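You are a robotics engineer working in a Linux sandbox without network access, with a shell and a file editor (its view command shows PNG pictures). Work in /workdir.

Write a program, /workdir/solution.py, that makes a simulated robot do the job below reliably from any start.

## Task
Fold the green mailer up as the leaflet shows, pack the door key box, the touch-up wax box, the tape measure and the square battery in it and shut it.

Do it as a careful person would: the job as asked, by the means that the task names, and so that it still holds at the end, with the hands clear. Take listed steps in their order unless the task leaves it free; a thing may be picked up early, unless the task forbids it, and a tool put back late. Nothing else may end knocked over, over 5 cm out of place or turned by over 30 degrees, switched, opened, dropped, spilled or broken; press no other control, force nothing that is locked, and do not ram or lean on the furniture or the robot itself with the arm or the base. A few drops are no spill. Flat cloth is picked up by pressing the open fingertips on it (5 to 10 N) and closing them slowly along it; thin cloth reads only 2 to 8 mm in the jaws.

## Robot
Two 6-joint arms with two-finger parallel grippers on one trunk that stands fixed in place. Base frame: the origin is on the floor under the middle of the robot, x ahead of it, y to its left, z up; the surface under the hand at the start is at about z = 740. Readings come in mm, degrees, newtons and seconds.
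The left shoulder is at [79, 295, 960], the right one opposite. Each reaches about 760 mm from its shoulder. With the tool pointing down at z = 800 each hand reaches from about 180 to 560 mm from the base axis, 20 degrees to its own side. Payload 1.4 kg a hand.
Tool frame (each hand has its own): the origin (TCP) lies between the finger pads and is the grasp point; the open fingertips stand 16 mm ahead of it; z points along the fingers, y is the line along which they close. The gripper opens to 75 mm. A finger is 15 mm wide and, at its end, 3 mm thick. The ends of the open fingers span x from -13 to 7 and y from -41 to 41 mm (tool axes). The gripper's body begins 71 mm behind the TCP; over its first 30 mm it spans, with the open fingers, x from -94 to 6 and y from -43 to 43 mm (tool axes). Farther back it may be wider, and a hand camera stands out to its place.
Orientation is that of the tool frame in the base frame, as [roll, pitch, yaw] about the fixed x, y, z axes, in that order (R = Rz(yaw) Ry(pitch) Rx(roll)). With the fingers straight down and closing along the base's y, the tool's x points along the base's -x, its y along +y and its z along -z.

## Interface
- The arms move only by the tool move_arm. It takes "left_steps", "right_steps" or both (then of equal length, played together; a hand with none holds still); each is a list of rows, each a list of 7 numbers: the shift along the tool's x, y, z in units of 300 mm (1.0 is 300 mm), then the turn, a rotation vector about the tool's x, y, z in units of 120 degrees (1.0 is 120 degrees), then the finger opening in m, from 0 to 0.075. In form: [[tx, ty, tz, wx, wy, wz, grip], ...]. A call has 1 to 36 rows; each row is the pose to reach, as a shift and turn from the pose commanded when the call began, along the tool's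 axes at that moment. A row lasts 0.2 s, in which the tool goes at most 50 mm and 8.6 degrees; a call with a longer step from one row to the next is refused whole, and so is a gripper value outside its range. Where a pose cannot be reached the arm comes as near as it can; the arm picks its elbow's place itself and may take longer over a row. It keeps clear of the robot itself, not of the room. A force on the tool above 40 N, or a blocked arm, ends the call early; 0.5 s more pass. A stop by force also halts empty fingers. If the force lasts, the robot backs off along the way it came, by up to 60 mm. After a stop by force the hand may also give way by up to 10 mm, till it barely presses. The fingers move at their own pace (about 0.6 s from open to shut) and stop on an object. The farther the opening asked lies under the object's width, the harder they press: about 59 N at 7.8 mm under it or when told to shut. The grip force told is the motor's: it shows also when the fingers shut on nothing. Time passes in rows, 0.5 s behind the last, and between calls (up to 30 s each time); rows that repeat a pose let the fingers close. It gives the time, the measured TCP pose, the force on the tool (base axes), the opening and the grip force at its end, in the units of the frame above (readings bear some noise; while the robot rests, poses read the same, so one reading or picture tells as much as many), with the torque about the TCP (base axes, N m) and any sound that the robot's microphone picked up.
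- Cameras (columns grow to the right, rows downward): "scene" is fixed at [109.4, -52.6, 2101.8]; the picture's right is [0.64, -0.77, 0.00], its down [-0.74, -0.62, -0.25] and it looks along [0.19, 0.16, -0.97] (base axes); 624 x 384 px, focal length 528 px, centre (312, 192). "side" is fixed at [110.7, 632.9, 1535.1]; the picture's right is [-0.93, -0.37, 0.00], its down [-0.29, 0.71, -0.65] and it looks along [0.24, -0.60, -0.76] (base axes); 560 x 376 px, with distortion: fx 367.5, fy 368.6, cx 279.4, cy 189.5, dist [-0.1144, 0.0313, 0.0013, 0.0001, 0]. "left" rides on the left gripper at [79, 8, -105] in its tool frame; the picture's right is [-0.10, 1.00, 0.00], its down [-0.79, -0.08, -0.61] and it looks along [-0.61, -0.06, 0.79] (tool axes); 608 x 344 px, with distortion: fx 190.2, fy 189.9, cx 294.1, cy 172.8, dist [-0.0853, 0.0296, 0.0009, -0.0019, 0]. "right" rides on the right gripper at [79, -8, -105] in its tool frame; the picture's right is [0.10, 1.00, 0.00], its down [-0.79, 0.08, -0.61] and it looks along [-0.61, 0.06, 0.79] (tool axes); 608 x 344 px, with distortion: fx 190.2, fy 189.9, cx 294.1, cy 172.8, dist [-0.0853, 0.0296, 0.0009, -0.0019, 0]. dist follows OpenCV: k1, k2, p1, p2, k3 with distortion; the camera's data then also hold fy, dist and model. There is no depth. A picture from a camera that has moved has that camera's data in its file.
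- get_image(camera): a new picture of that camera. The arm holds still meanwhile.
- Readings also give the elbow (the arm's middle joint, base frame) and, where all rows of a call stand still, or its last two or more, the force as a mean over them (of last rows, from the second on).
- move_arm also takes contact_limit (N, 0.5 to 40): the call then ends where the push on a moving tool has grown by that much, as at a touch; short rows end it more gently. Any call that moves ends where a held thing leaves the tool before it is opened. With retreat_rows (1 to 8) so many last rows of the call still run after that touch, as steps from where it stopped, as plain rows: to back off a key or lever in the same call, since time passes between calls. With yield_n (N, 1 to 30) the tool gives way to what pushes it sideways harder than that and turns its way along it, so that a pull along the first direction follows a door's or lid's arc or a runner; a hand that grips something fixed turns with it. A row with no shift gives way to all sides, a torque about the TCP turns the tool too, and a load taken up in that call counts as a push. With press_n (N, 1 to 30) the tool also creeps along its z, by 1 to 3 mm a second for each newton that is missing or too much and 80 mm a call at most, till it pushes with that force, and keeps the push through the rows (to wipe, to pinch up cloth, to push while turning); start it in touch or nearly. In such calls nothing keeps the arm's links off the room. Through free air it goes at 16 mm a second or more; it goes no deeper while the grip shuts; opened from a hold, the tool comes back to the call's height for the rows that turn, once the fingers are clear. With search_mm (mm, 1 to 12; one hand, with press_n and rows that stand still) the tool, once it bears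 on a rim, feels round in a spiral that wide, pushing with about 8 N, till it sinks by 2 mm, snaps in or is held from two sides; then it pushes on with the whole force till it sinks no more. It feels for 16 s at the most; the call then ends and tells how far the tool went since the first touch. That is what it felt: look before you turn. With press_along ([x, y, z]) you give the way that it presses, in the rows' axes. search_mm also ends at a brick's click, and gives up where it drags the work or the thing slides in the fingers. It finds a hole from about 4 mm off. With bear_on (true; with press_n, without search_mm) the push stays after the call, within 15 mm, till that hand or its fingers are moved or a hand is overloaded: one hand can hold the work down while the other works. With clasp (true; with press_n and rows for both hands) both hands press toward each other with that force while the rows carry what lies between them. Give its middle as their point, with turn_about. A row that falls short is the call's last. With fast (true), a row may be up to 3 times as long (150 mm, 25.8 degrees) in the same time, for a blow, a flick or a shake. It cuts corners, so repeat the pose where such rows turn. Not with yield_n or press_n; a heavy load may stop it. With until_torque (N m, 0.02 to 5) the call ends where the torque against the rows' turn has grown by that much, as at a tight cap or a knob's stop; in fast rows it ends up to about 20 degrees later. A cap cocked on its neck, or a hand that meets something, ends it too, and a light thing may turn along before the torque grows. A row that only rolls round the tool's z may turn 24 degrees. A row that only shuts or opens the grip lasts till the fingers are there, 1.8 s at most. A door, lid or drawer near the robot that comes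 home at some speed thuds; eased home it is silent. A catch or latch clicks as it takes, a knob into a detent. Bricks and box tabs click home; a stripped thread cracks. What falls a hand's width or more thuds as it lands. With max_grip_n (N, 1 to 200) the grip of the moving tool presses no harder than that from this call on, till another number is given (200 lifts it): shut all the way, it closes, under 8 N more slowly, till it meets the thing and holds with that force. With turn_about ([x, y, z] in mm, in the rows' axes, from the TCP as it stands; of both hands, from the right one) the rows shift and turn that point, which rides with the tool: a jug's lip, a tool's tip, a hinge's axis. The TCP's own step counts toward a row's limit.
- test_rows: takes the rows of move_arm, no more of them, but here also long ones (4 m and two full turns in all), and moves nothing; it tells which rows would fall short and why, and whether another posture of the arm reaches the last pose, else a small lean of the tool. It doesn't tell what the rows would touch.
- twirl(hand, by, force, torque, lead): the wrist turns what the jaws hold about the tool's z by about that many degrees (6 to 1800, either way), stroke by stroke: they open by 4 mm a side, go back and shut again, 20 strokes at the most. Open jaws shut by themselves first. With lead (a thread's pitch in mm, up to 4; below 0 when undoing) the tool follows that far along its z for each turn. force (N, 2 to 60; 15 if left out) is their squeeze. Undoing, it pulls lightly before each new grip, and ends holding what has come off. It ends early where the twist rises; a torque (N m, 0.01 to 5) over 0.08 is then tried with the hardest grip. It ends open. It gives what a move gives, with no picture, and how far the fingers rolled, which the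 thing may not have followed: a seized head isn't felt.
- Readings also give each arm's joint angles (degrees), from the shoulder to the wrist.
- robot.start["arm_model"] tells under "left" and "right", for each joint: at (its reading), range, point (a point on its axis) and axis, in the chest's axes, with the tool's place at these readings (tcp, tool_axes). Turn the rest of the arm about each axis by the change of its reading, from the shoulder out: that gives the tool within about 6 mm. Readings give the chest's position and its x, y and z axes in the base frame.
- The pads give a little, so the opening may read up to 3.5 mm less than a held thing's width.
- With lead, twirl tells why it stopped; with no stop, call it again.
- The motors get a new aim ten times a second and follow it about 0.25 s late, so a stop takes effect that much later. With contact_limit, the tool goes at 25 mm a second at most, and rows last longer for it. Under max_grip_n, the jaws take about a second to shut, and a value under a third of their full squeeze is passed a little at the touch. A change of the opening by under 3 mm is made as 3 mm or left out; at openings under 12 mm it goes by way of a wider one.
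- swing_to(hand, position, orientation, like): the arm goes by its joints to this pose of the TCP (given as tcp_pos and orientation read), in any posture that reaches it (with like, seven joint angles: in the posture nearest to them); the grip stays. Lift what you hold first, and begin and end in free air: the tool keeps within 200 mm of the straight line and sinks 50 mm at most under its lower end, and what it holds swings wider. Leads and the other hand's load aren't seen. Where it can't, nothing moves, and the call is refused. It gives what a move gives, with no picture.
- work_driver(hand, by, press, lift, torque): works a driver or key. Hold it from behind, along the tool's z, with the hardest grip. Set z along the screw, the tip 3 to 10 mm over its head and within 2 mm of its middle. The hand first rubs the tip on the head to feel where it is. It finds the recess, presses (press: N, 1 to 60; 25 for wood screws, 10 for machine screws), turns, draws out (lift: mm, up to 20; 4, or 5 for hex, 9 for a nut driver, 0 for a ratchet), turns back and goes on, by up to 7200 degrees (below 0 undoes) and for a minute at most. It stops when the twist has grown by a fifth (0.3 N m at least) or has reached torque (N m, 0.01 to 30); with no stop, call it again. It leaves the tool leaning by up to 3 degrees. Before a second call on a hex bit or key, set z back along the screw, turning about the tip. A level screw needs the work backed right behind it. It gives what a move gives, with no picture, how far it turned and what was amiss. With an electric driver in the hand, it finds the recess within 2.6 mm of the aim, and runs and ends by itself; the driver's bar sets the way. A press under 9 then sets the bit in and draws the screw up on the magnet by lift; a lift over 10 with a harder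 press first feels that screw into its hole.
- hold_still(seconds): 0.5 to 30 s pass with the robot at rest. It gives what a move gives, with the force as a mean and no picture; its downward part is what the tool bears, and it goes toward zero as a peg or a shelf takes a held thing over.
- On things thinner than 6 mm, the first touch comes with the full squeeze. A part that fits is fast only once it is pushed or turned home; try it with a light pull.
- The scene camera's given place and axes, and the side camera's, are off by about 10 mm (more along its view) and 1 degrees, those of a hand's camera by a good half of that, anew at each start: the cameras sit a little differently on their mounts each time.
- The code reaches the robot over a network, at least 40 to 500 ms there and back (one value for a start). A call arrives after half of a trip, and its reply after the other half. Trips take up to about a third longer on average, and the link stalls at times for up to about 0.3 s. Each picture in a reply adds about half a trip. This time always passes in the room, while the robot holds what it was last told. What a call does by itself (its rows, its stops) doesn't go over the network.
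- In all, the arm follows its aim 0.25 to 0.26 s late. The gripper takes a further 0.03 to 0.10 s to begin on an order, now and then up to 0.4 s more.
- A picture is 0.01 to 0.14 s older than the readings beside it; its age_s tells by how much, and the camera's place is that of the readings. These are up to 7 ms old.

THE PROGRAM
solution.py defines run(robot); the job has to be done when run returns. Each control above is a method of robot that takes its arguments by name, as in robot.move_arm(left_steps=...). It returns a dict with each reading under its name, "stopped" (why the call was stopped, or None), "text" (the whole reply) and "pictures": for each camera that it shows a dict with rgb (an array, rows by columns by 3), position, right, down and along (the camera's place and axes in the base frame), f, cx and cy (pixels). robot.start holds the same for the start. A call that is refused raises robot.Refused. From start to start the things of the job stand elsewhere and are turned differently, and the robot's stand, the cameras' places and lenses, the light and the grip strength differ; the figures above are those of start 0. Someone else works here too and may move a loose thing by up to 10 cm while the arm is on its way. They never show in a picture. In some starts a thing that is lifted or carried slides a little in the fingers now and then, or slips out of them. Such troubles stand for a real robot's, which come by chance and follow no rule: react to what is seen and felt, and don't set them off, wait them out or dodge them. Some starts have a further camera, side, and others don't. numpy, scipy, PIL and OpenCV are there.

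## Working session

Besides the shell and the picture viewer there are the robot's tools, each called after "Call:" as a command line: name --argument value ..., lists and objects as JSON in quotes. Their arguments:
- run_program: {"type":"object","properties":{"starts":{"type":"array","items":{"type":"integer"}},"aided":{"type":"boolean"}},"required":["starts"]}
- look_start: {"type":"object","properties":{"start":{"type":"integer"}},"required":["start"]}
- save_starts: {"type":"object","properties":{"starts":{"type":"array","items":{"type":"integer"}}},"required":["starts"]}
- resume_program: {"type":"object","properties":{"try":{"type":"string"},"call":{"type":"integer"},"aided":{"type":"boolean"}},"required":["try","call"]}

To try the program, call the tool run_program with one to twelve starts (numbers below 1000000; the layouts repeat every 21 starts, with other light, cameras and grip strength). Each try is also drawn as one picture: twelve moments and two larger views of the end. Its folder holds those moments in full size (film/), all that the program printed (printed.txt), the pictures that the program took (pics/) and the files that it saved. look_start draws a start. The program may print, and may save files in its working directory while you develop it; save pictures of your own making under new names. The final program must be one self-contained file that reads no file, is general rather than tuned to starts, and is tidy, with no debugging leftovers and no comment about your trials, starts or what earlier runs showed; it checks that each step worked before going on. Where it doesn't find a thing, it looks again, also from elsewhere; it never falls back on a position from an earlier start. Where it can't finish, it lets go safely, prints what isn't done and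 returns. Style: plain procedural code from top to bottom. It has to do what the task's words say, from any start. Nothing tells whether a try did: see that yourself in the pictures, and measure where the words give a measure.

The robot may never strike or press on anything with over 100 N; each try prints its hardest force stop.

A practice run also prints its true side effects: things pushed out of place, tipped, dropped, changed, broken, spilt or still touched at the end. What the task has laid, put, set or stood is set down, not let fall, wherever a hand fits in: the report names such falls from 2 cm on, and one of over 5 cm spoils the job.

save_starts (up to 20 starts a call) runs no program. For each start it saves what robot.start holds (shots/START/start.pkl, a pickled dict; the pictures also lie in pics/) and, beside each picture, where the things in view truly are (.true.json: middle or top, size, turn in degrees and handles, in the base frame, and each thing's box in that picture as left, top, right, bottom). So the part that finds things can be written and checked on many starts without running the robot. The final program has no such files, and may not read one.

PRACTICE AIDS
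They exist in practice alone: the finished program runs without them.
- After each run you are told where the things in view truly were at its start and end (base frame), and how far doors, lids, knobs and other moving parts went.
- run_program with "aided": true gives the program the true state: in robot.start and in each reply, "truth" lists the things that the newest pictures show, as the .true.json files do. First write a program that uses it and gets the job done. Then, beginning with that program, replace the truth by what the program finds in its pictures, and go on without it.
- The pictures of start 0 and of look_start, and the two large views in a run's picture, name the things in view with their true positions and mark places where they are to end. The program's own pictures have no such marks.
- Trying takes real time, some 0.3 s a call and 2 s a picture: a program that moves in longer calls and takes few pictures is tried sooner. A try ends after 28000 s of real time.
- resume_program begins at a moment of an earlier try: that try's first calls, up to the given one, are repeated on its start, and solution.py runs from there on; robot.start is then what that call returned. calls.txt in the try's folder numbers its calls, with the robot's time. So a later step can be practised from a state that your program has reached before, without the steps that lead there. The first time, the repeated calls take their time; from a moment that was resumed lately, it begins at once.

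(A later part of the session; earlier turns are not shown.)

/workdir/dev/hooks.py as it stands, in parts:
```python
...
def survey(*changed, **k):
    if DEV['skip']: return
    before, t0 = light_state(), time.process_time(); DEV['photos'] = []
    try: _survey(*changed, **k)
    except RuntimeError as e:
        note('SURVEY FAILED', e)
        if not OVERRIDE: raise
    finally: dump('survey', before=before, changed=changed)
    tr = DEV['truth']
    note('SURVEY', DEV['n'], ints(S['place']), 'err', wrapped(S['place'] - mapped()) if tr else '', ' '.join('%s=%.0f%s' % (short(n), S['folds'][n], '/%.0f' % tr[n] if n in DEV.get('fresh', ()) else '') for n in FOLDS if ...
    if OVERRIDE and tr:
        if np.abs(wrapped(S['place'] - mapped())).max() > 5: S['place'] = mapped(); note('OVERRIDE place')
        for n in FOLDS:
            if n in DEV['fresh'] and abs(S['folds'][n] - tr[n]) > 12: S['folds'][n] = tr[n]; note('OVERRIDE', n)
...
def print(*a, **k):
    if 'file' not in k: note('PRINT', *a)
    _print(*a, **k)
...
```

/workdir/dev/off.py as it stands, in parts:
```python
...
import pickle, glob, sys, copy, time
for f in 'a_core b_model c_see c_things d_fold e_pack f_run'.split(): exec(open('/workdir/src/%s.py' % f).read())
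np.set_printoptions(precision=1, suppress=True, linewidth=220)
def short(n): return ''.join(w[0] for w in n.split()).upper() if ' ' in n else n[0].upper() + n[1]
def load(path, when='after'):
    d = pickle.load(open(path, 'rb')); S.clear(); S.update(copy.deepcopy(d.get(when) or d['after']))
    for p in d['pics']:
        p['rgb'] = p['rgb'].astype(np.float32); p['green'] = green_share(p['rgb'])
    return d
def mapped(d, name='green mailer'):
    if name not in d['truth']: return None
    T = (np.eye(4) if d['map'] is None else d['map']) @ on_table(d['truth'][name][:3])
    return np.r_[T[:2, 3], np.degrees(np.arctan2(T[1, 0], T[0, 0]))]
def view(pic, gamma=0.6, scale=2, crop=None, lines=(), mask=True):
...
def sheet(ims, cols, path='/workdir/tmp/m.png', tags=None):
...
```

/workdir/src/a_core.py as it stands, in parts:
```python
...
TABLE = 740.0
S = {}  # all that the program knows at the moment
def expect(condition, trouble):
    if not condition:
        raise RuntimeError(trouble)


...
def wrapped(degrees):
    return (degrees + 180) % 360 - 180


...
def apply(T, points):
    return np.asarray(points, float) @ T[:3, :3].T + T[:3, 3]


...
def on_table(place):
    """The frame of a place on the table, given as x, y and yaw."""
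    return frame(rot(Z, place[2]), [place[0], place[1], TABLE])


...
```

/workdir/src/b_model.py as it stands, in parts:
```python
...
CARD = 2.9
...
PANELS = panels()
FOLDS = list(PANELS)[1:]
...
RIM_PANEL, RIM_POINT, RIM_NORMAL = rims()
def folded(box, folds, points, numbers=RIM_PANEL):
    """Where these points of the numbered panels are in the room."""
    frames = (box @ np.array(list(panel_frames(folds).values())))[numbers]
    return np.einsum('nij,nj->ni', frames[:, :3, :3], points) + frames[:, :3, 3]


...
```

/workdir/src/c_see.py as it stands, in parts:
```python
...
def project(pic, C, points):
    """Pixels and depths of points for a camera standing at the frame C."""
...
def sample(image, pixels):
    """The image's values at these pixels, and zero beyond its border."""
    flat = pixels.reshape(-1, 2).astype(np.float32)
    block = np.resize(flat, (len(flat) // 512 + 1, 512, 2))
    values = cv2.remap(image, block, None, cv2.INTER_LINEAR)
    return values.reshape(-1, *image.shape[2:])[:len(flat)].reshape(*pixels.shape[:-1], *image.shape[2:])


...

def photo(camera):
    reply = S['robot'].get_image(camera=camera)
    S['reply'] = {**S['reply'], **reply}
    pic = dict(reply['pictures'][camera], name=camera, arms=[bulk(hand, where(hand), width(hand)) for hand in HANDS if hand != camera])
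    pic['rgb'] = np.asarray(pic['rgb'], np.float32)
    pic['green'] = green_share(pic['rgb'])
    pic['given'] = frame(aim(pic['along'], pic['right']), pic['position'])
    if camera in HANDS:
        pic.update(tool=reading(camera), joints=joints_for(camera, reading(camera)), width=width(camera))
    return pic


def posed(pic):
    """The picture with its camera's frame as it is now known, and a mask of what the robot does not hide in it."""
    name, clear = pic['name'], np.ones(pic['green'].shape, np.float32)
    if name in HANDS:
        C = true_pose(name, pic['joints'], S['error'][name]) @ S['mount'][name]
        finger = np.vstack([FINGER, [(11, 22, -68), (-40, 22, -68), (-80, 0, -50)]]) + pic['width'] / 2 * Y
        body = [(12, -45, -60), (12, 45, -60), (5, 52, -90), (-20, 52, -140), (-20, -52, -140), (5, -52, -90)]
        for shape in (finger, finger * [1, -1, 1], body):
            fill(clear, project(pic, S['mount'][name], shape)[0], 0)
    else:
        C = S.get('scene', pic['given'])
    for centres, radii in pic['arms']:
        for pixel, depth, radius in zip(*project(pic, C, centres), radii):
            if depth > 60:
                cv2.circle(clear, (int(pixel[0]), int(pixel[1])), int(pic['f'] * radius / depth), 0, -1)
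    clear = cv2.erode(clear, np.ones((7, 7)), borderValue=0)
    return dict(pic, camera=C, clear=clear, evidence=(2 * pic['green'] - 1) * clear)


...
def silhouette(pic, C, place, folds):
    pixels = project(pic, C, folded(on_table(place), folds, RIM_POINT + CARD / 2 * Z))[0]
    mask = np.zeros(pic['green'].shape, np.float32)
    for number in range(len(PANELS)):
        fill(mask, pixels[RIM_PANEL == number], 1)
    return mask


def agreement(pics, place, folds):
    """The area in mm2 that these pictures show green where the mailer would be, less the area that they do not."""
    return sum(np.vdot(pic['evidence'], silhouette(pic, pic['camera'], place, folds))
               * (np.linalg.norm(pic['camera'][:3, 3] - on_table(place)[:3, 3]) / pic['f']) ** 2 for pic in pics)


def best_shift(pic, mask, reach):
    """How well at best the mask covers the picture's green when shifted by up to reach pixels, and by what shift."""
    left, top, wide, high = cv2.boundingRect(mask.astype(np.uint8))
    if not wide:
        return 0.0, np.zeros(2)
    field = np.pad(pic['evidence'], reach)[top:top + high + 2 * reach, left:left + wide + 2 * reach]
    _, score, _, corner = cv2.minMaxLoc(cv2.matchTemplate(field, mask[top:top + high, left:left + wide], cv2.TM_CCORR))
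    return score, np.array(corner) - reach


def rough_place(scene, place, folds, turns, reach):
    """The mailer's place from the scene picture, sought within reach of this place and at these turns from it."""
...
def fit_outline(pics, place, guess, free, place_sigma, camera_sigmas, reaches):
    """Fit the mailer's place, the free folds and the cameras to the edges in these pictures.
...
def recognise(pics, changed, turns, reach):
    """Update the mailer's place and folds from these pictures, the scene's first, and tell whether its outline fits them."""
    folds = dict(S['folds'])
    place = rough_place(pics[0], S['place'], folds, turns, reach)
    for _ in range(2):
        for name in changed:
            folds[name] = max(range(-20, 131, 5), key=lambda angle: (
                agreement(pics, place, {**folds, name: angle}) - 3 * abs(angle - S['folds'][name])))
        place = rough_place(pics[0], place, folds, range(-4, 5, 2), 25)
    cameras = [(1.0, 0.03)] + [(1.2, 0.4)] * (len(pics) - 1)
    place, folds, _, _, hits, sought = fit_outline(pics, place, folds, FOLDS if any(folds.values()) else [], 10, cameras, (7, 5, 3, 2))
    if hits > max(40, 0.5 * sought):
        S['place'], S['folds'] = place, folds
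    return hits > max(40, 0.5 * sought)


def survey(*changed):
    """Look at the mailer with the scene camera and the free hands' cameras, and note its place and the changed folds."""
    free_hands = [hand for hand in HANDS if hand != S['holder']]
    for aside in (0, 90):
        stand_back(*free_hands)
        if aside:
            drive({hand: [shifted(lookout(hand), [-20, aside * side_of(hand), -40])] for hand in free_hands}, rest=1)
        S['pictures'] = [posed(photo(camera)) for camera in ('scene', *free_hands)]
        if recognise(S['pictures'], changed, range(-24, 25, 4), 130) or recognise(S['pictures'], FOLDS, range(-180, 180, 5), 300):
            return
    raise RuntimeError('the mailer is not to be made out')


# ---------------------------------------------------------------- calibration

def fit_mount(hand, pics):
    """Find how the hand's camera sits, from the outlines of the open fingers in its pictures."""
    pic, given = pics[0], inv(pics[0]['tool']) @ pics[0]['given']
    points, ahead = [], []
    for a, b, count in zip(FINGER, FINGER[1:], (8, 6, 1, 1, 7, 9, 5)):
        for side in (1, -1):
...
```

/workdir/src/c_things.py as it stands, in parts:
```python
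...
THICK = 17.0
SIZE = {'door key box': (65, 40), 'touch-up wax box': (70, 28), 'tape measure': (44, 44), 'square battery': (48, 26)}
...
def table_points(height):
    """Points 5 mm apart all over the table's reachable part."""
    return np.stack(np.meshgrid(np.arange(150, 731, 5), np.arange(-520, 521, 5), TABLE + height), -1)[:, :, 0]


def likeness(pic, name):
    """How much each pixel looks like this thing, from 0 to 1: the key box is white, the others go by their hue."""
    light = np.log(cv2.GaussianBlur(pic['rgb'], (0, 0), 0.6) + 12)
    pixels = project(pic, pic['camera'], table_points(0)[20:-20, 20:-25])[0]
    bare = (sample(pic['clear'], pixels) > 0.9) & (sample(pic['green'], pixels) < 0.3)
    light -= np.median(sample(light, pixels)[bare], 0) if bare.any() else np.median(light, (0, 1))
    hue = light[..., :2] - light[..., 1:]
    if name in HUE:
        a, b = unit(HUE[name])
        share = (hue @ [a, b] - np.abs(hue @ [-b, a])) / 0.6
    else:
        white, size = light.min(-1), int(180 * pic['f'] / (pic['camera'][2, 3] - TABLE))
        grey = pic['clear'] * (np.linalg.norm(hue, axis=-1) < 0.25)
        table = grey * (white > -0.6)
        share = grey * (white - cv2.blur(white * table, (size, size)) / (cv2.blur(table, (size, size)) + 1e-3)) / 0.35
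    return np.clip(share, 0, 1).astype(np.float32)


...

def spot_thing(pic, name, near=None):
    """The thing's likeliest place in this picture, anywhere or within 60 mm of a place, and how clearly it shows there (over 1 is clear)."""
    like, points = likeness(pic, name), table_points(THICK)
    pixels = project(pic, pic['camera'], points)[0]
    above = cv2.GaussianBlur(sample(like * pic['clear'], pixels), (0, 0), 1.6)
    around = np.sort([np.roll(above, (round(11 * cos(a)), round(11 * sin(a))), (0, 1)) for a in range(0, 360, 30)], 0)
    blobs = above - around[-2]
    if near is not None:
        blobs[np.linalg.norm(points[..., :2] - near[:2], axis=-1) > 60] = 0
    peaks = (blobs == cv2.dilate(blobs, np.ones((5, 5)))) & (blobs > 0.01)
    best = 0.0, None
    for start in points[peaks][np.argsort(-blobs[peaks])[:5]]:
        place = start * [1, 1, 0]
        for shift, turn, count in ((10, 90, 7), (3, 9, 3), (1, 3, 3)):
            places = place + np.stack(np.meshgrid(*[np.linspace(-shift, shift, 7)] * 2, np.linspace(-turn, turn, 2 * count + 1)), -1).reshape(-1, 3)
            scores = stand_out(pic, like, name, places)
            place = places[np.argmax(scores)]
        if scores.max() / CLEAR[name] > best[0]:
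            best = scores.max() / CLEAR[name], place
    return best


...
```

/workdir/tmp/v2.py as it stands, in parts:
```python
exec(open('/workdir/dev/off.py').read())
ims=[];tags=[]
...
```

View /workdir/tmp/m.png

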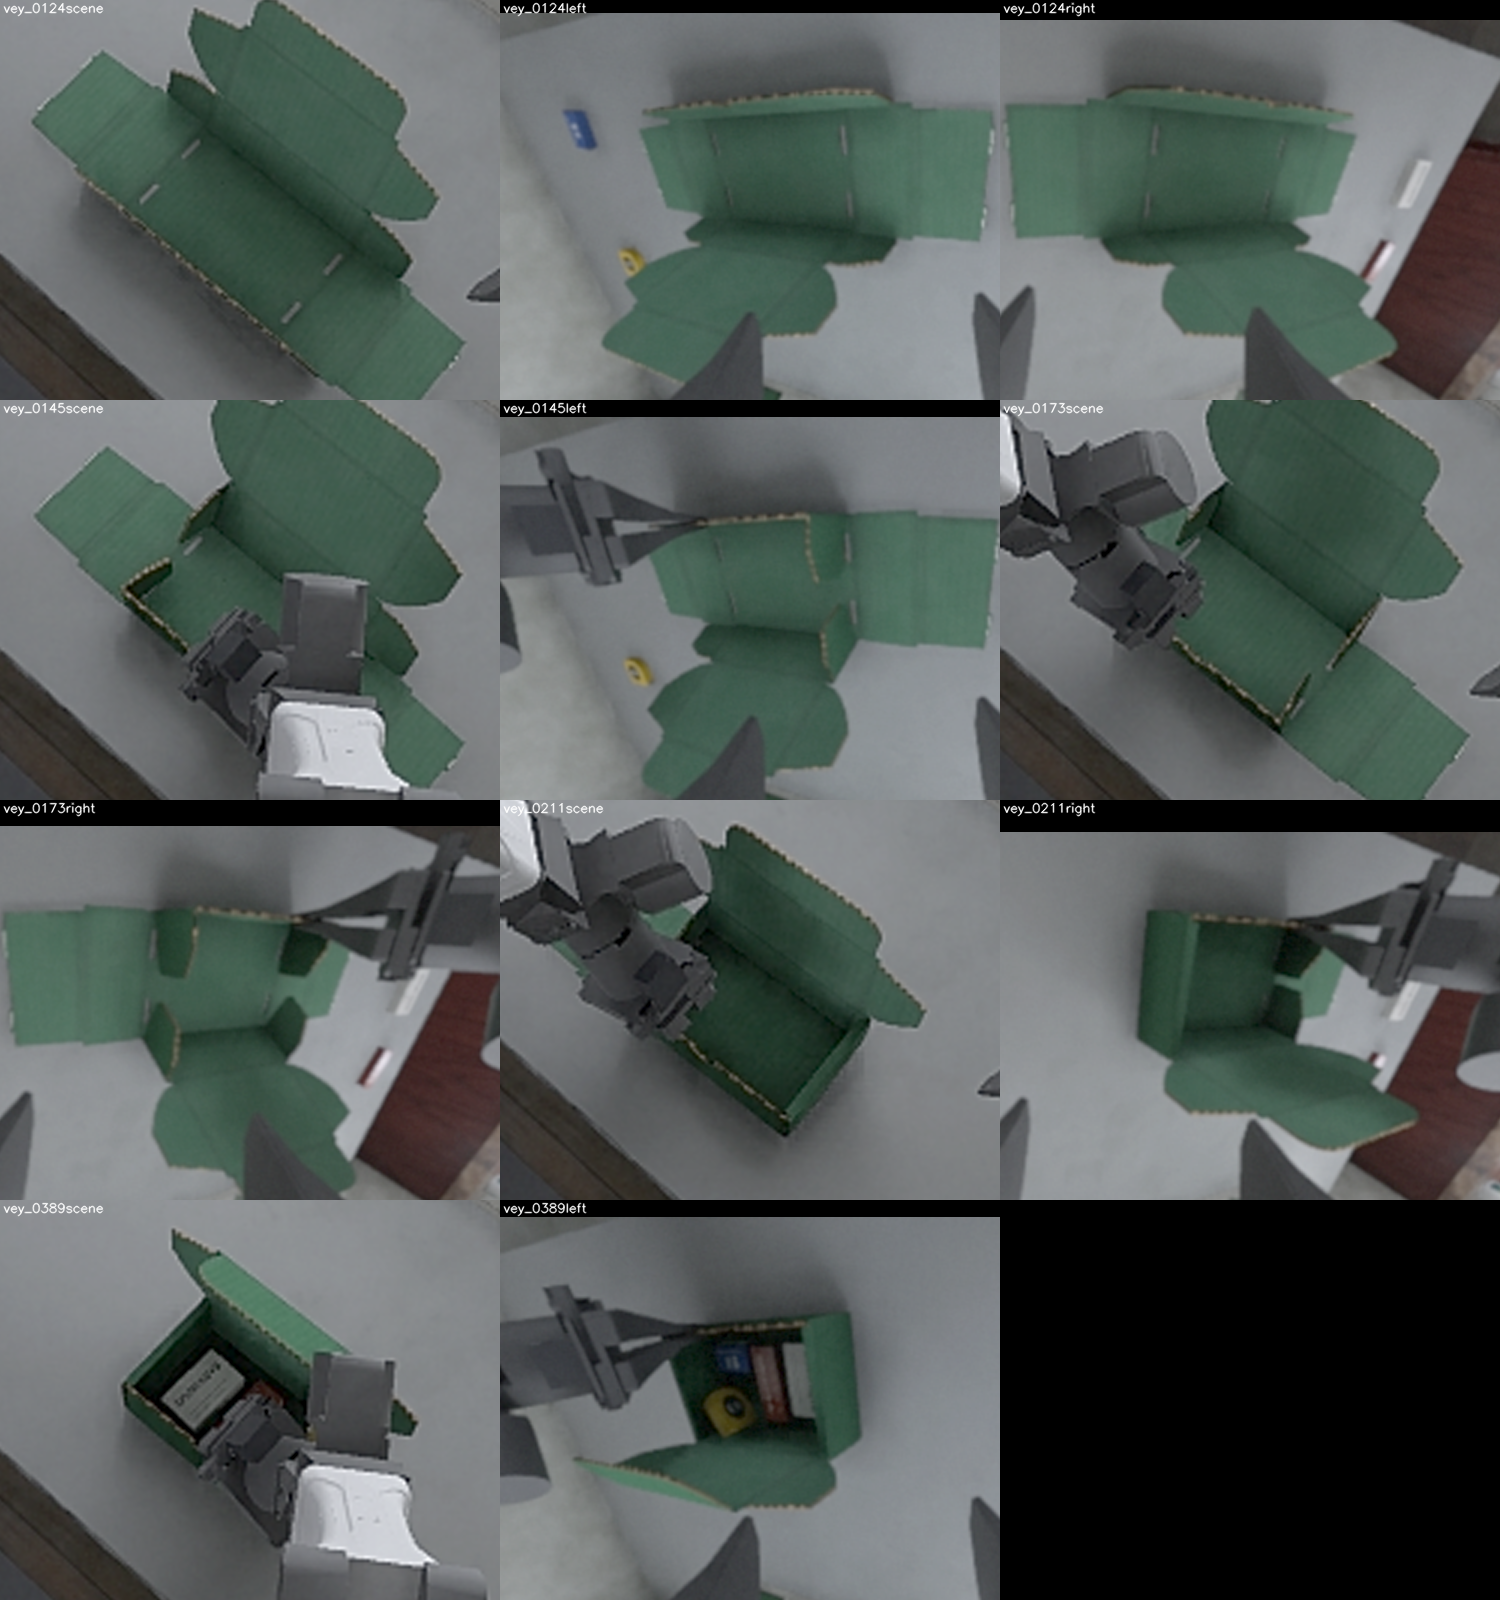

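```bash
cd /workdir; cat > tmp/v3.py <<'EOF'
exec(open('/workdir/dev/off.py').read())
def brown_lines(rgb):
    red, green, blue = np.moveaxis(cv2.GaussianBlur(rgb,(0,0),0.6), -1, 0)
    brown = (2*red - green - blue) / (red + green + blue + 30)
    return cv2.dilate(np.clip(cv2.morphologyEx(brown, cv2.MORPH_TOPHAT, np.ones((7, 7)))/0.12-0.25,0,1), np.ones((3, 3)))
def cut_edge(pic,place,folds,name):
    box=on_table(place); rim=folded(box,folds,RIM_POINT+CARD/2*Z)
    top=(RIM_PANEL==list(PANELS).index(name))&((folded(box,folds,RIM_POINT+CARD/2*Z+RIM_NORMAL)-rim)[:,2]>0.6)
    return sample(pic['brown']*pic['clear'],project(pic,pic['camera'],rim[top])[0]).mean()
ims=[];tags=[]
for f in sys.argv[1:]:
    d=load(glob.glob('runs/'+f+'*')[0]); pics=list(map(posed,d['pics'][-3:]))
    for p in pics:
        p['brown']=brown_lines(p['rgb']); c=apply(on_table(S['place']),[0,10,50]); sc=3 if p['name']=='scene' else 2
        ims.append(view(dict(p,rgb=np.repeat(255*p['brown'][...,None],3,2)),gamma=1,scale=sc,crop=(c,400,300),mask=False)); tags.append(f[-8:]+p['name'])
    for n in FOLDS:
        if 'ear' in n:
            print(f[-4:],short(n),'true %.0f'%d['truth'].get(n,-99))
            for p in pics: print('    %-6s'%p['name'],' '.join('%2.0f'%(10*cut_edge(p,S['place'],{**S['folds'],n:a},n)) for a in range(-20,131,10)))
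sheet(ims,3,tags=tags)
EOF
python3 tmp/v3.py 045_start11/survey_0132 045_start11/survey_0145 045_start11/survey_0173
```

```text
0132 RFE true -1
    scene   0  0  0  0  0  0  0  0  0  0  0  0  0  0  0  0
    left    0  0  0  0  0  0  0  0  0  0  0  0  0  0  0  0
0132 LFE true -1
    scene   5  8  7  2  1  1  1  1  1  0  0  0  1  1  3  4
    left    3  6  0  0  1  1  2  1  0  0  0  0  0  0  0  0
0132 RBE true -1
    scene   5  5  5  4  3  2  2  1  1  1  1  1  0  0  0  0
    left    9 10  7  5  4  3  2  2  2  2  2  3  3  3  2  1
0132 LBE true -1
    scene   7  7  7  6  5  4  2  2  2  1  1  1  1  2  1  1
    left    1  2  4  3  2  2  2  2  2  1  1  1  1  1  1  1
0145 RFE true -1
    scene   0  0  0  0  0  0  0  0  0  0  0  0  0  0  0  0
    left    0  0  0  0  0  0  0  0  0  0  0  0  0  0  0  0
0145 LFE true 100
    scene   1  1  1  1  1  1  1  2  2  3  6 10 10  9  5  4
    left    0  0  0  0  1  2  3  3  2  2  3  8 10  8  3  2
0145 RBE true -1
    scene   4  4  4  3  3  2  2  2  2  1  1  1  1  1  1  0
    left    7  4  3  2  2  1  1  1  1  1  1  1  1  3  2  1
0145 LBE true 89
    scene   2  1  1  1  1  1  1  1  1  1  5  6  3  1  1  1
    left    0  0  0  0  0  0  0  0  0  2  7  8  5  2  1  0
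0173 RFE true 99
    scene   1  1  1  1  1  1  1  2  3  4  5  6  9  8  4  3
    right   0  0  0  0  1  2  2  1  1  2  2  5  9  8  3  2
0173 LFE true 100
    scene   0  0  0  0  0  0  0  0  0  0  0  0  0  0  0  0
    right   0  0  0  0  0  0  0  0  0  0  2  3  4  3  2  0
0173 RBE true 89
    scene   0  0  0  0  0  0  0  0  0  0  4  5  2  0  0  0
    right   0  0  0  0  0  0  0  0  1  3  8  8  4  2  0  0
0173 LBE true 89
    scene   1  1  1  1  1  1  1  1  1  1  1  2  3  2  2  1
    right   1  1  1  1  1  1  1  1  1  1  1  1  1  1  1  1
```

View /workdir/tmp/m.png

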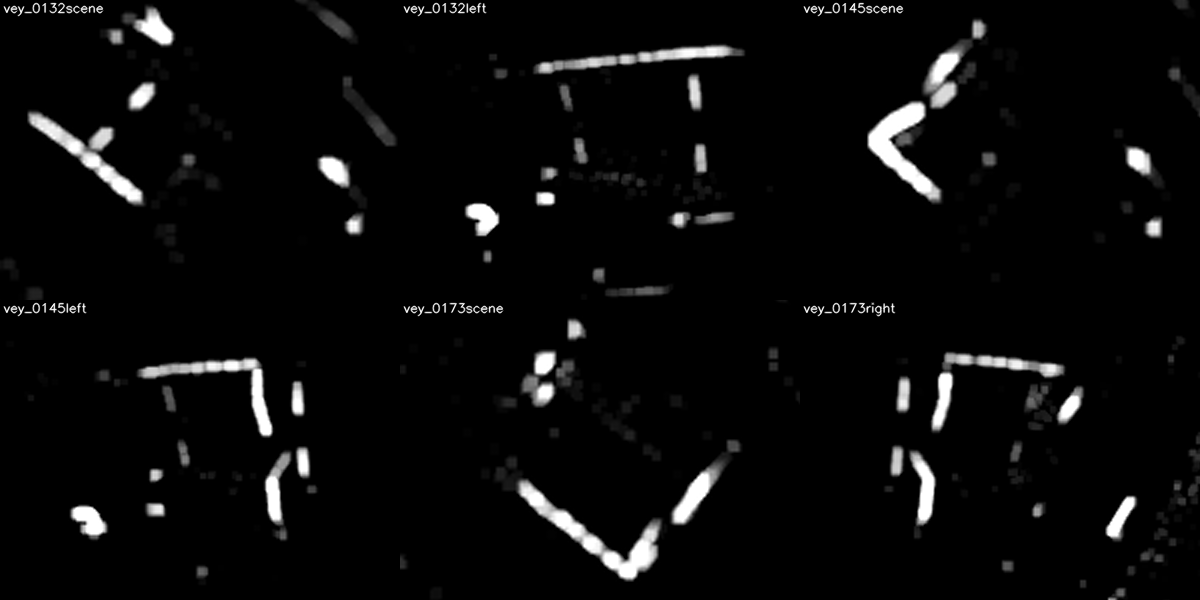

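```bash
cd /workdir; python3 - <<'EOF'
def sub(p, *pairs):
    s = open(p).read()
    for a, b in zip(pairs[::2], pairs[1::2]):
        assert s.count(a) == 1, (p, a, s.count(a))
        s = s.replace(a, b)
    open(p, 'w').write(s)
open('dev/sub.py','w').write('''def sub(p, *pairs):
    p = '/workdir/src/%s.py' % p if '/' not in p else p
    s = open(p).read()
    for a, b in zip(pairs[::2], pairs[1::2]):
        assert s.count(a) == 1, (p, a, s.count(a))
        s = s.replace(a, b)
    open(p, 'w').write(s)
''')
sub('src/c_see.py',
'''def photo(camera):''', '''def brown_lines(rgb):
    """How much each pixel lies on a thin brown line, as the card's cut edges do, from 0 to 1."""
    red, green, blue = np.moveaxis(cv2.GaussianBlur(rgb, (0, 0), 0.6), -1, 0)
    lines = cv2.morphologyEx((2 * red - green - blue) / (red + green + blue + 30), cv2.MORPH_TOPHAT, np.ones((7, 7)))
    return cv2.dilate(np.clip(lines / 0.12 - 0.25, 0, 1), np.ones((3, 3)))


def photo(camera):''',
'''evidence=(2 * pic['green'] - 1) * clear)''', '''evidence=(2 * pic['green'] - 1) * clear, brown=brown_lines(pic['rgb']) * clear)''',
'''def best_shift(''', '''def top_edge(pics, place, folds, name):
    """How clearly these pictures show a cut edge along the top of this panel."""
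    rim, beyond = (folded(on_table(place), folds, RIM_POINT + CARD / 2 * Z + d) for d in (0, RIM_NORMAL))
    top = rim[(RIM_PANEL == list(PANELS).index(name)) & (beyond[:, 2] > rim[:, 2] + 0.6)]
    return sum(sample(pic['brown'], project(pic, pic['camera'], top)[0]).mean() for pic in pics if len(top))


def best_shift(''',
'''    for _ in range(2):
        for name in changed:
            folds[name] = max(range(-20, 131, 5), key=lambda angle: (
                agreement(pics, place, {**folds, name: angle}) - 3 * abs(angle - S['folds'][name])))
        place = rough_place(pics[0], place, folds, range(-4, 5, 2), 25)
    cameras = [(1.0, 0.03)] + [(1.2, 0.4)] * (len(pics) - 1)
    place, folds, _, _, hits, sought = fit_outline(pics, place, folds, FOLDS if any(folds.values()) else [], 10, cameras, (7, 5, 3, 2))
''', '''    free = [name for name in FOLDS if name in changed or name in ('front', 'back', 'lid') and any(folds.values())]
    cameras = [(1.0, 0.03)] + [(1.2, 0.4)] * (len(pics) - 1)

    def liking(name, angle):
        tried = {**folds, name: angle}
        cut = top_edge(pics, place, tried, name) if name.endswith('ear') else 0
        return agreement(pics, place, tried) + 1200 * cut - 3 * abs(angle - S['folds'][name])

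    for _ in range(2):
        for name in changed:
            folds[name] = max(range(-20, 131, 5), key=lambda angle: liking(name, angle))
        place = rough_place(pics[0], place, folds, range(-4, 5, 2), 25)
        place, folds, _, _, hits, sought = fit_outline(pics, place, folds, free, 10, cameras, (7, 5, 3, 2))
''',
'''    raise RuntimeError('the mailer is not to be made out')
''', '''    raise RuntimeError('the mailer is not to be made out')


def expect_in_place():
    """Make sure with the scene camera that the mailer still lies where it was last seen."""
    scene = posed(photo('scene'))
    place = rough_place(scene, S['place'], S['folds'], range(-24, 25, 4), 130)
    gain = agreement([scene], place, S['folds']) - agreement([scene], S['place'], S['folds'])
    expect(gain < 1500 or np.linalg.norm(wrapped(place - S['place'])) < 9, 'the mailer has been moved')
''')
EOF
cat > tmp/s1.py <<'EOF'
# re-run surveys offline
exec(open('/workdir/dev/off.py').read())
for pat in sys.argv[1:]:
  for f in sorted(glob.glob('runs/'+pat)):
    d=load(f,'before'); pics=list(map(posed,d['pics'][:3 if not S['holder'] else 2])); t0=time.time()
    ok=recognise(pics,d['changed'],range(-24,25,4),130); tr=d['truth']
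    print(f[5:].replace('survey_',''),ok,wrapped(S['place']-mapped(d)) if tr else S['place'],' '.join('%s=%.0f%s'%(short(n),S['folds'][n],'/%.0f'%tr[n] if n in d['fresh'] else '') for n in FOLDS if n in d['changed'] or n in('front','back','lid') and S['folds']['front']),'%.1f'%(time.time()-t0))
EOF
python3 tmp/s1.py '045_start11/survey*'
```

```text
045_start11/0037.pkl True [0.  0.5 0. ]  0.6
045_start11/0053.pkl True [ 0.3  0.6 -0.2]  0.8
045_start11/0063.pkl True [ 0.  -0.2 -0.1]  0.8
045_start11/0073.pkl True [ 0.7 -0.9  0. ]  0.8
045_start11/0096.pkl True [-1.8 -0.3  0.4] Fr=55/52 Ba=29/29 Li=0/0 1.4
045_start11/0112.pkl True [0.1 3.3 0.6] Fr=87/76 Ba=82/82 Li=-2/-1 1.5
045_start11/0124.pkl True [2.8 0.  0.7] Fr=78 Ba=83 Li=-6 1.4
045_start11/0132.pkl True [ 1.1 -0.4  0.6] Fr=87/84 Ba=78/78 Li=-0/-0 0.6
045_start11/0145.pkl True [-0.5 -0.8  0.5] Fr=86/84 Ba=65/65 Li=-1 LFE=96/100 LBE=94/89 1.3
045_start11/0152.pkl True [ 2.  -1.4  0.6] Fr=79 Ba=68 Li=-2 1.4
045_start11/0160.pkl True [-0.1 -1.1  0.9] Fr=88/83 Ba=68/68 Li=0/-0 0.5
045_start11/0173.pkl True [-0.8 -1.3  0.2] Fr=88/84 Ba=64/64 Li=-1 RFE=101/99 RBE=91/89 1.1
045_start11/0211.pkl True [ 0.2 -0.2  0.6] Fr=88/89 Ba=88/88 Li=1/-0 RO=91 RT=100 RI=87/102 1.2
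045_start11/0218.pkl True [-1.9  0.5  0.2] Fr=90 Ba=89 Li=-1 0.9
045_start11/0226.pkl True [-0.2 -1.7 -0.2] Fr=86/90 Ba=87/88 Li=2/-0 0.5
045_start11/0253.pkl True [ 0.2 -1.7 -0. ] Fr=86/90 Ba=87/89 Li=4/-0 LO=88 LT=89 LI=90 1.2
045_start11/0260.pkl True [-0.4  0.7 -0.2] Fr=93 Ba=86 Li=5/0 1.0
045_start11/0278.pkl True [-0.6  0.4 -0.3] Fr=92 Ba=87 Li=5 1.0
045_start11/0312.pkl True [-1.1 -0.1 -0.3] Fr=92 Ba=86 Li=5/0 0.9
045_start11/0330.pkl True [-1.2  0.2 -0.3] Fr=92 Ba=87 Li=5/0 0.9
045_start11/0352.pkl True [-0.3  0.1 -0.4] Fr=93 Ba=86 Li=3 0.8
045_start11/0370.pkl True [-0.3  0.6 -0.4] Fr=93 Ba=86 Li=4 0.9
045_start11/0378.pkl True [-0.6 -1.8  0.1] Fr=88/91 Ba=85/90 Li=5/-1 0.6
045_start11/0389.pkl True [-0.5 -1.2 -0.6] Fr=87/91 Ba=86/90 Li=7/1 Tu=46 0.9
045_start11/0397.pkl True [-0.6 -0.2 -0.1] Fr=87/90 Ba=84/89 Li=5/-1 LW=30 0.9
045_start11/0405.pkl True [-0.3  0.1 -0.2] Fr=87/90 Ba=85/89 Li=5/-1 LW=29 0.9
045_start11/0413.pkl True [ 0.2  0.  -0.1] Fr=87/90 Ba=85/89 Li=4/-2 LW=28 0.9
```

```bash
cd /workdir; python3 - <<'EOF'
exec(open('dev/sub.py').read())
sub('c_see', "if name.endswith('ear') else 0", "if name.endswith(('ear', 'front')) else 0")
sub('c_things',
'''def likeness(pic, name):
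    """How much each pixel looks like this thing, from 0 to 1: the key box is white, the others go by their hue."""
''', '''def likeness(pic, name):
    """How much each pixel looks like this thing: the key box is white, the others go by their hue."""
''',
'''        share = (hue @ [a, b] - np.abs(hue @ [-b, a])) / 0.6
    else:
        white, size = light.min(-1), int(180 * pic['f'] / (pic['camera'][2, 3] - TABLE))
        grey = pic['clear'] * (np.linalg.norm(hue, axis=-1) < 0.25)
        table = grey * (white > -0.6)
        share = grey * (white - cv2.blur(white * table, (size, size)) / (cv2.blur(table, (size, size)) + 1e-3)) / 0.35
    return np.clip(share, 0, 1).astype(np.float32)
''', '''        return (hue @ [a, b] - np.abs(hue @ [-b, a])) / 0.6
    white, size = light.min(-1), int(180 * pic['f'] / (pic['camera'][2, 3] - TABLE))
    grey = pic['clear'] * (np.linalg.norm(hue, axis=-1) < 0.25)
    table = grey * (white > -0.6)
    around = cv2.blur(white * table, (size, size)) / (cv2.blur(table, (size, size)) + 1e-3)
    shade = cv2.erode(silhouette(pic, pic['camera'], S['place'], S['folds']), np.ones((5, 5)))
    return grey * (white - around + shade) / 0.35
''',
'''    like, points = likeness(pic, name), table_points(THICK)
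    pixels = project(pic, pic['camera'], points)[0]
''', '''    like, points = np.clip(gain * likeness(pic, name), 0, 1).astype(np.float32), table_points(THICK)
    pixels = project(pic, pic['camera'], points)[0]
''',
'''def spot_thing(pic, name, near=None):''', '''def spot_thing(pic, name, near=None, gain=1.0):''',
'''    if near is not None:
''', '''    blobs[((points - pic['camera'][:3, 3]) ** 2).sum(-1) > 4.2 * pic['f'] * (pic['camera'][2, 3] - TABLE)] = 0
    if near is not None:
''')
EOF
cat > tmp/s2.py <<'EOF'
# re-run thing spotting offline
exec(open('/workdir/dev/off.py').read())
def err(n,p,t):
    if p is None or t is None: return 'None'
    per=90 if n=='tape measure' else 180
    return '%.0f/%.0f'%(np.linalg.norm(p[:2]-t[:2]),(p[2]-t[2]+per/2)%per-per/2)
for pat in sys.argv[1:]:
  for f in sorted(glob.glob('runs/'+pat)):
    d=load(f); pics=list(map(posed,d['pics']))
    if d['kind']=='spot':
        n=d['name']; print(f[5:],n,*['%.1f %s |'%(c,err(n,p,mapped(d,n))) for g in (1,2,3) for c,p in [spot_thing(pics[-1],n,d['near'],g)]])
    else:
        print(f[5:],*['%s: %s ||'%(n.split()[-2][:3],' '.join('%s%.1f %s'%(q['name'][0],c,err(n,p,mapped(d,n))) for q in pics[:3] for c,p in [spot_thing(q,n)] if c>0.5)) for n in SIZE])
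EOF
python3 tmp/s2.py '045*/spot*' '045*/survey_00[0-6]*' '045_start11/survey_02[6-9]*' '045_start11/survey_03[0-7]*'
```

```text
045_start0/spot_0048.pkl touch-up wax box 3.2 6/-1 | 3.8 5/0 | 3.9 5/0 |
045_start0/spot_0050.pkl touch-up wax box 3.4 4/-1 | 4.0 4/-1 | 4.0 4/-1 |
045_start0/spot_0066.pkl tape measure 3.2 1/1 | 3.8 1/1 | 3.8 1/0 |
045_start0/spot_0082.pkl square battery 4.8 3/1 | 5.9 4/1 | 5.3 3/1 |
045_start11/spot_0039.pkl tape measure 3.0 1/2 | 3.8 1/2 | 3.9 1/2 |
045_start11/spot_0262.pkl door key box 2.3 3/-0 | 2.2 3/-0 | 2.0 3/-0 |
045_start11/spot_0306.pkl touch-up wax box 0.2 43/1 | 2.8 2/-0 | 3.6 2/-0 |
045_start11/spot_0314.pkl touch-up wax box 1.6 3/-0 | 2.8 3/-0 | 3.6 3/-0 |
045_start11/spot_0332.pkl tape measure 0.6 25/30 | 3.5 7/2 | 3.7 7/1 |
045_start11/spot_0334.pkl tape measure 0.8 22/-31 | 2.8 6/1 | 3.3 6/1 |
045_start11/spot_0336.pkl tape measure 3.2 2/1 | 3.8 2/-0 | 1.5 8/30 |
045_start11/spot_0354.pkl square battery 3.3 3/1 | 5.6 3/-0 | 6.5 3/-0 |
045_start0/survey_0037.pkl key: l2.0 6/-1 || wax: s0.7 7/1 || tap: r3.1 3/1 || squ: s3.4 3/3 r2.3 5/-2 ||
045_start0/survey_0064.pkl key: l2.2 4/-0 || wax: s0.6 8/-1 l2.9 2/-0 || tap: r3.1 2/0 || squ: s3.5 3/3 r2.5 5/-3 ||
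045_start11/survey_0037.pkl key: s1.8 1/-0 l2.3 1/-0 || wax: l2.7 2/-2 || tap: s2.0 3/-2 r1.8 3/-9 || squ: r0.7 15/84 ||
045_start11/survey_0053.pkl key: s2.0 1/-0 l2.3 1/-0 || wax: l2.7 1/-2 || tap: r1.2 6/37 || squ: r1.4 3/-23 ||
045_start11/survey_0063.pkl key: s1.9 1/-0 l2.3 0/-0 || wax: l2.7 1/-2 || tap: r2.3 3/-2 || squ: r1.1 3/1 ||
045_start11/survey_0260.pkl key: s1.8 1/-0 l2.3 1/-0 || wax: l2.6 2/-2 || tap: r2.5 2/-0 || squ: r1.2 5/-24 ||
045_start11/survey_0278.pkl key: s2.0 1/1 l0.8 10/-19 r2.0 2/-0 || wax: l2.6 3/-2 || tap: r2.6 0/-2 || squ: r0.9 2/-33 ||
045_start11/survey_0312.pkl key: s2.0 1/1 l0.8 14/22 r2.0 1/-0 || wax: l2.6 2/-2 || tap: r2.4 2/-4 || squ: r1.2 4/-24 ||
045_start11/survey_0330.pkl key: s2.1 2/-0 l0.7 10/-21 r2.0 1/-0 || wax: s1.5 5/-1 l2.3 2/1 r1.9 1/1 || tap: r2.4 1/-2 || squ: r1.0 2/-41 ||
045_start11/survey_0352.pkl key: s2.1 2/1 l1.0 9/15 r2.0 3/-0 || wax: s1.7 5/-0 l2.2 1/-0 r2.1 4/-2 || tap: s1.2 8/40 l1.8 31/8 r1.1 27/36 || squ: r1.0 4/-32 ||
045_start11/survey_0370.pkl key: s2.0 2/1 l1.0 9/-13 r1.9 2/-0 || wax: s1.7 5/1 l2.0 2/3 r2.1 3/-2 || tap: s1.2 8/41 l1.8 32/5 r1.2 27/37 || squ: s3.0 3/1 l3.4 2/-0 r0.6 25/2 ||
045_start11/survey_0378.pkl key: s1.6 2/1 l0.9 11/19 || wax:  || tap: l1.9 33/5 || squ: l2.5 3/1 ||
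```

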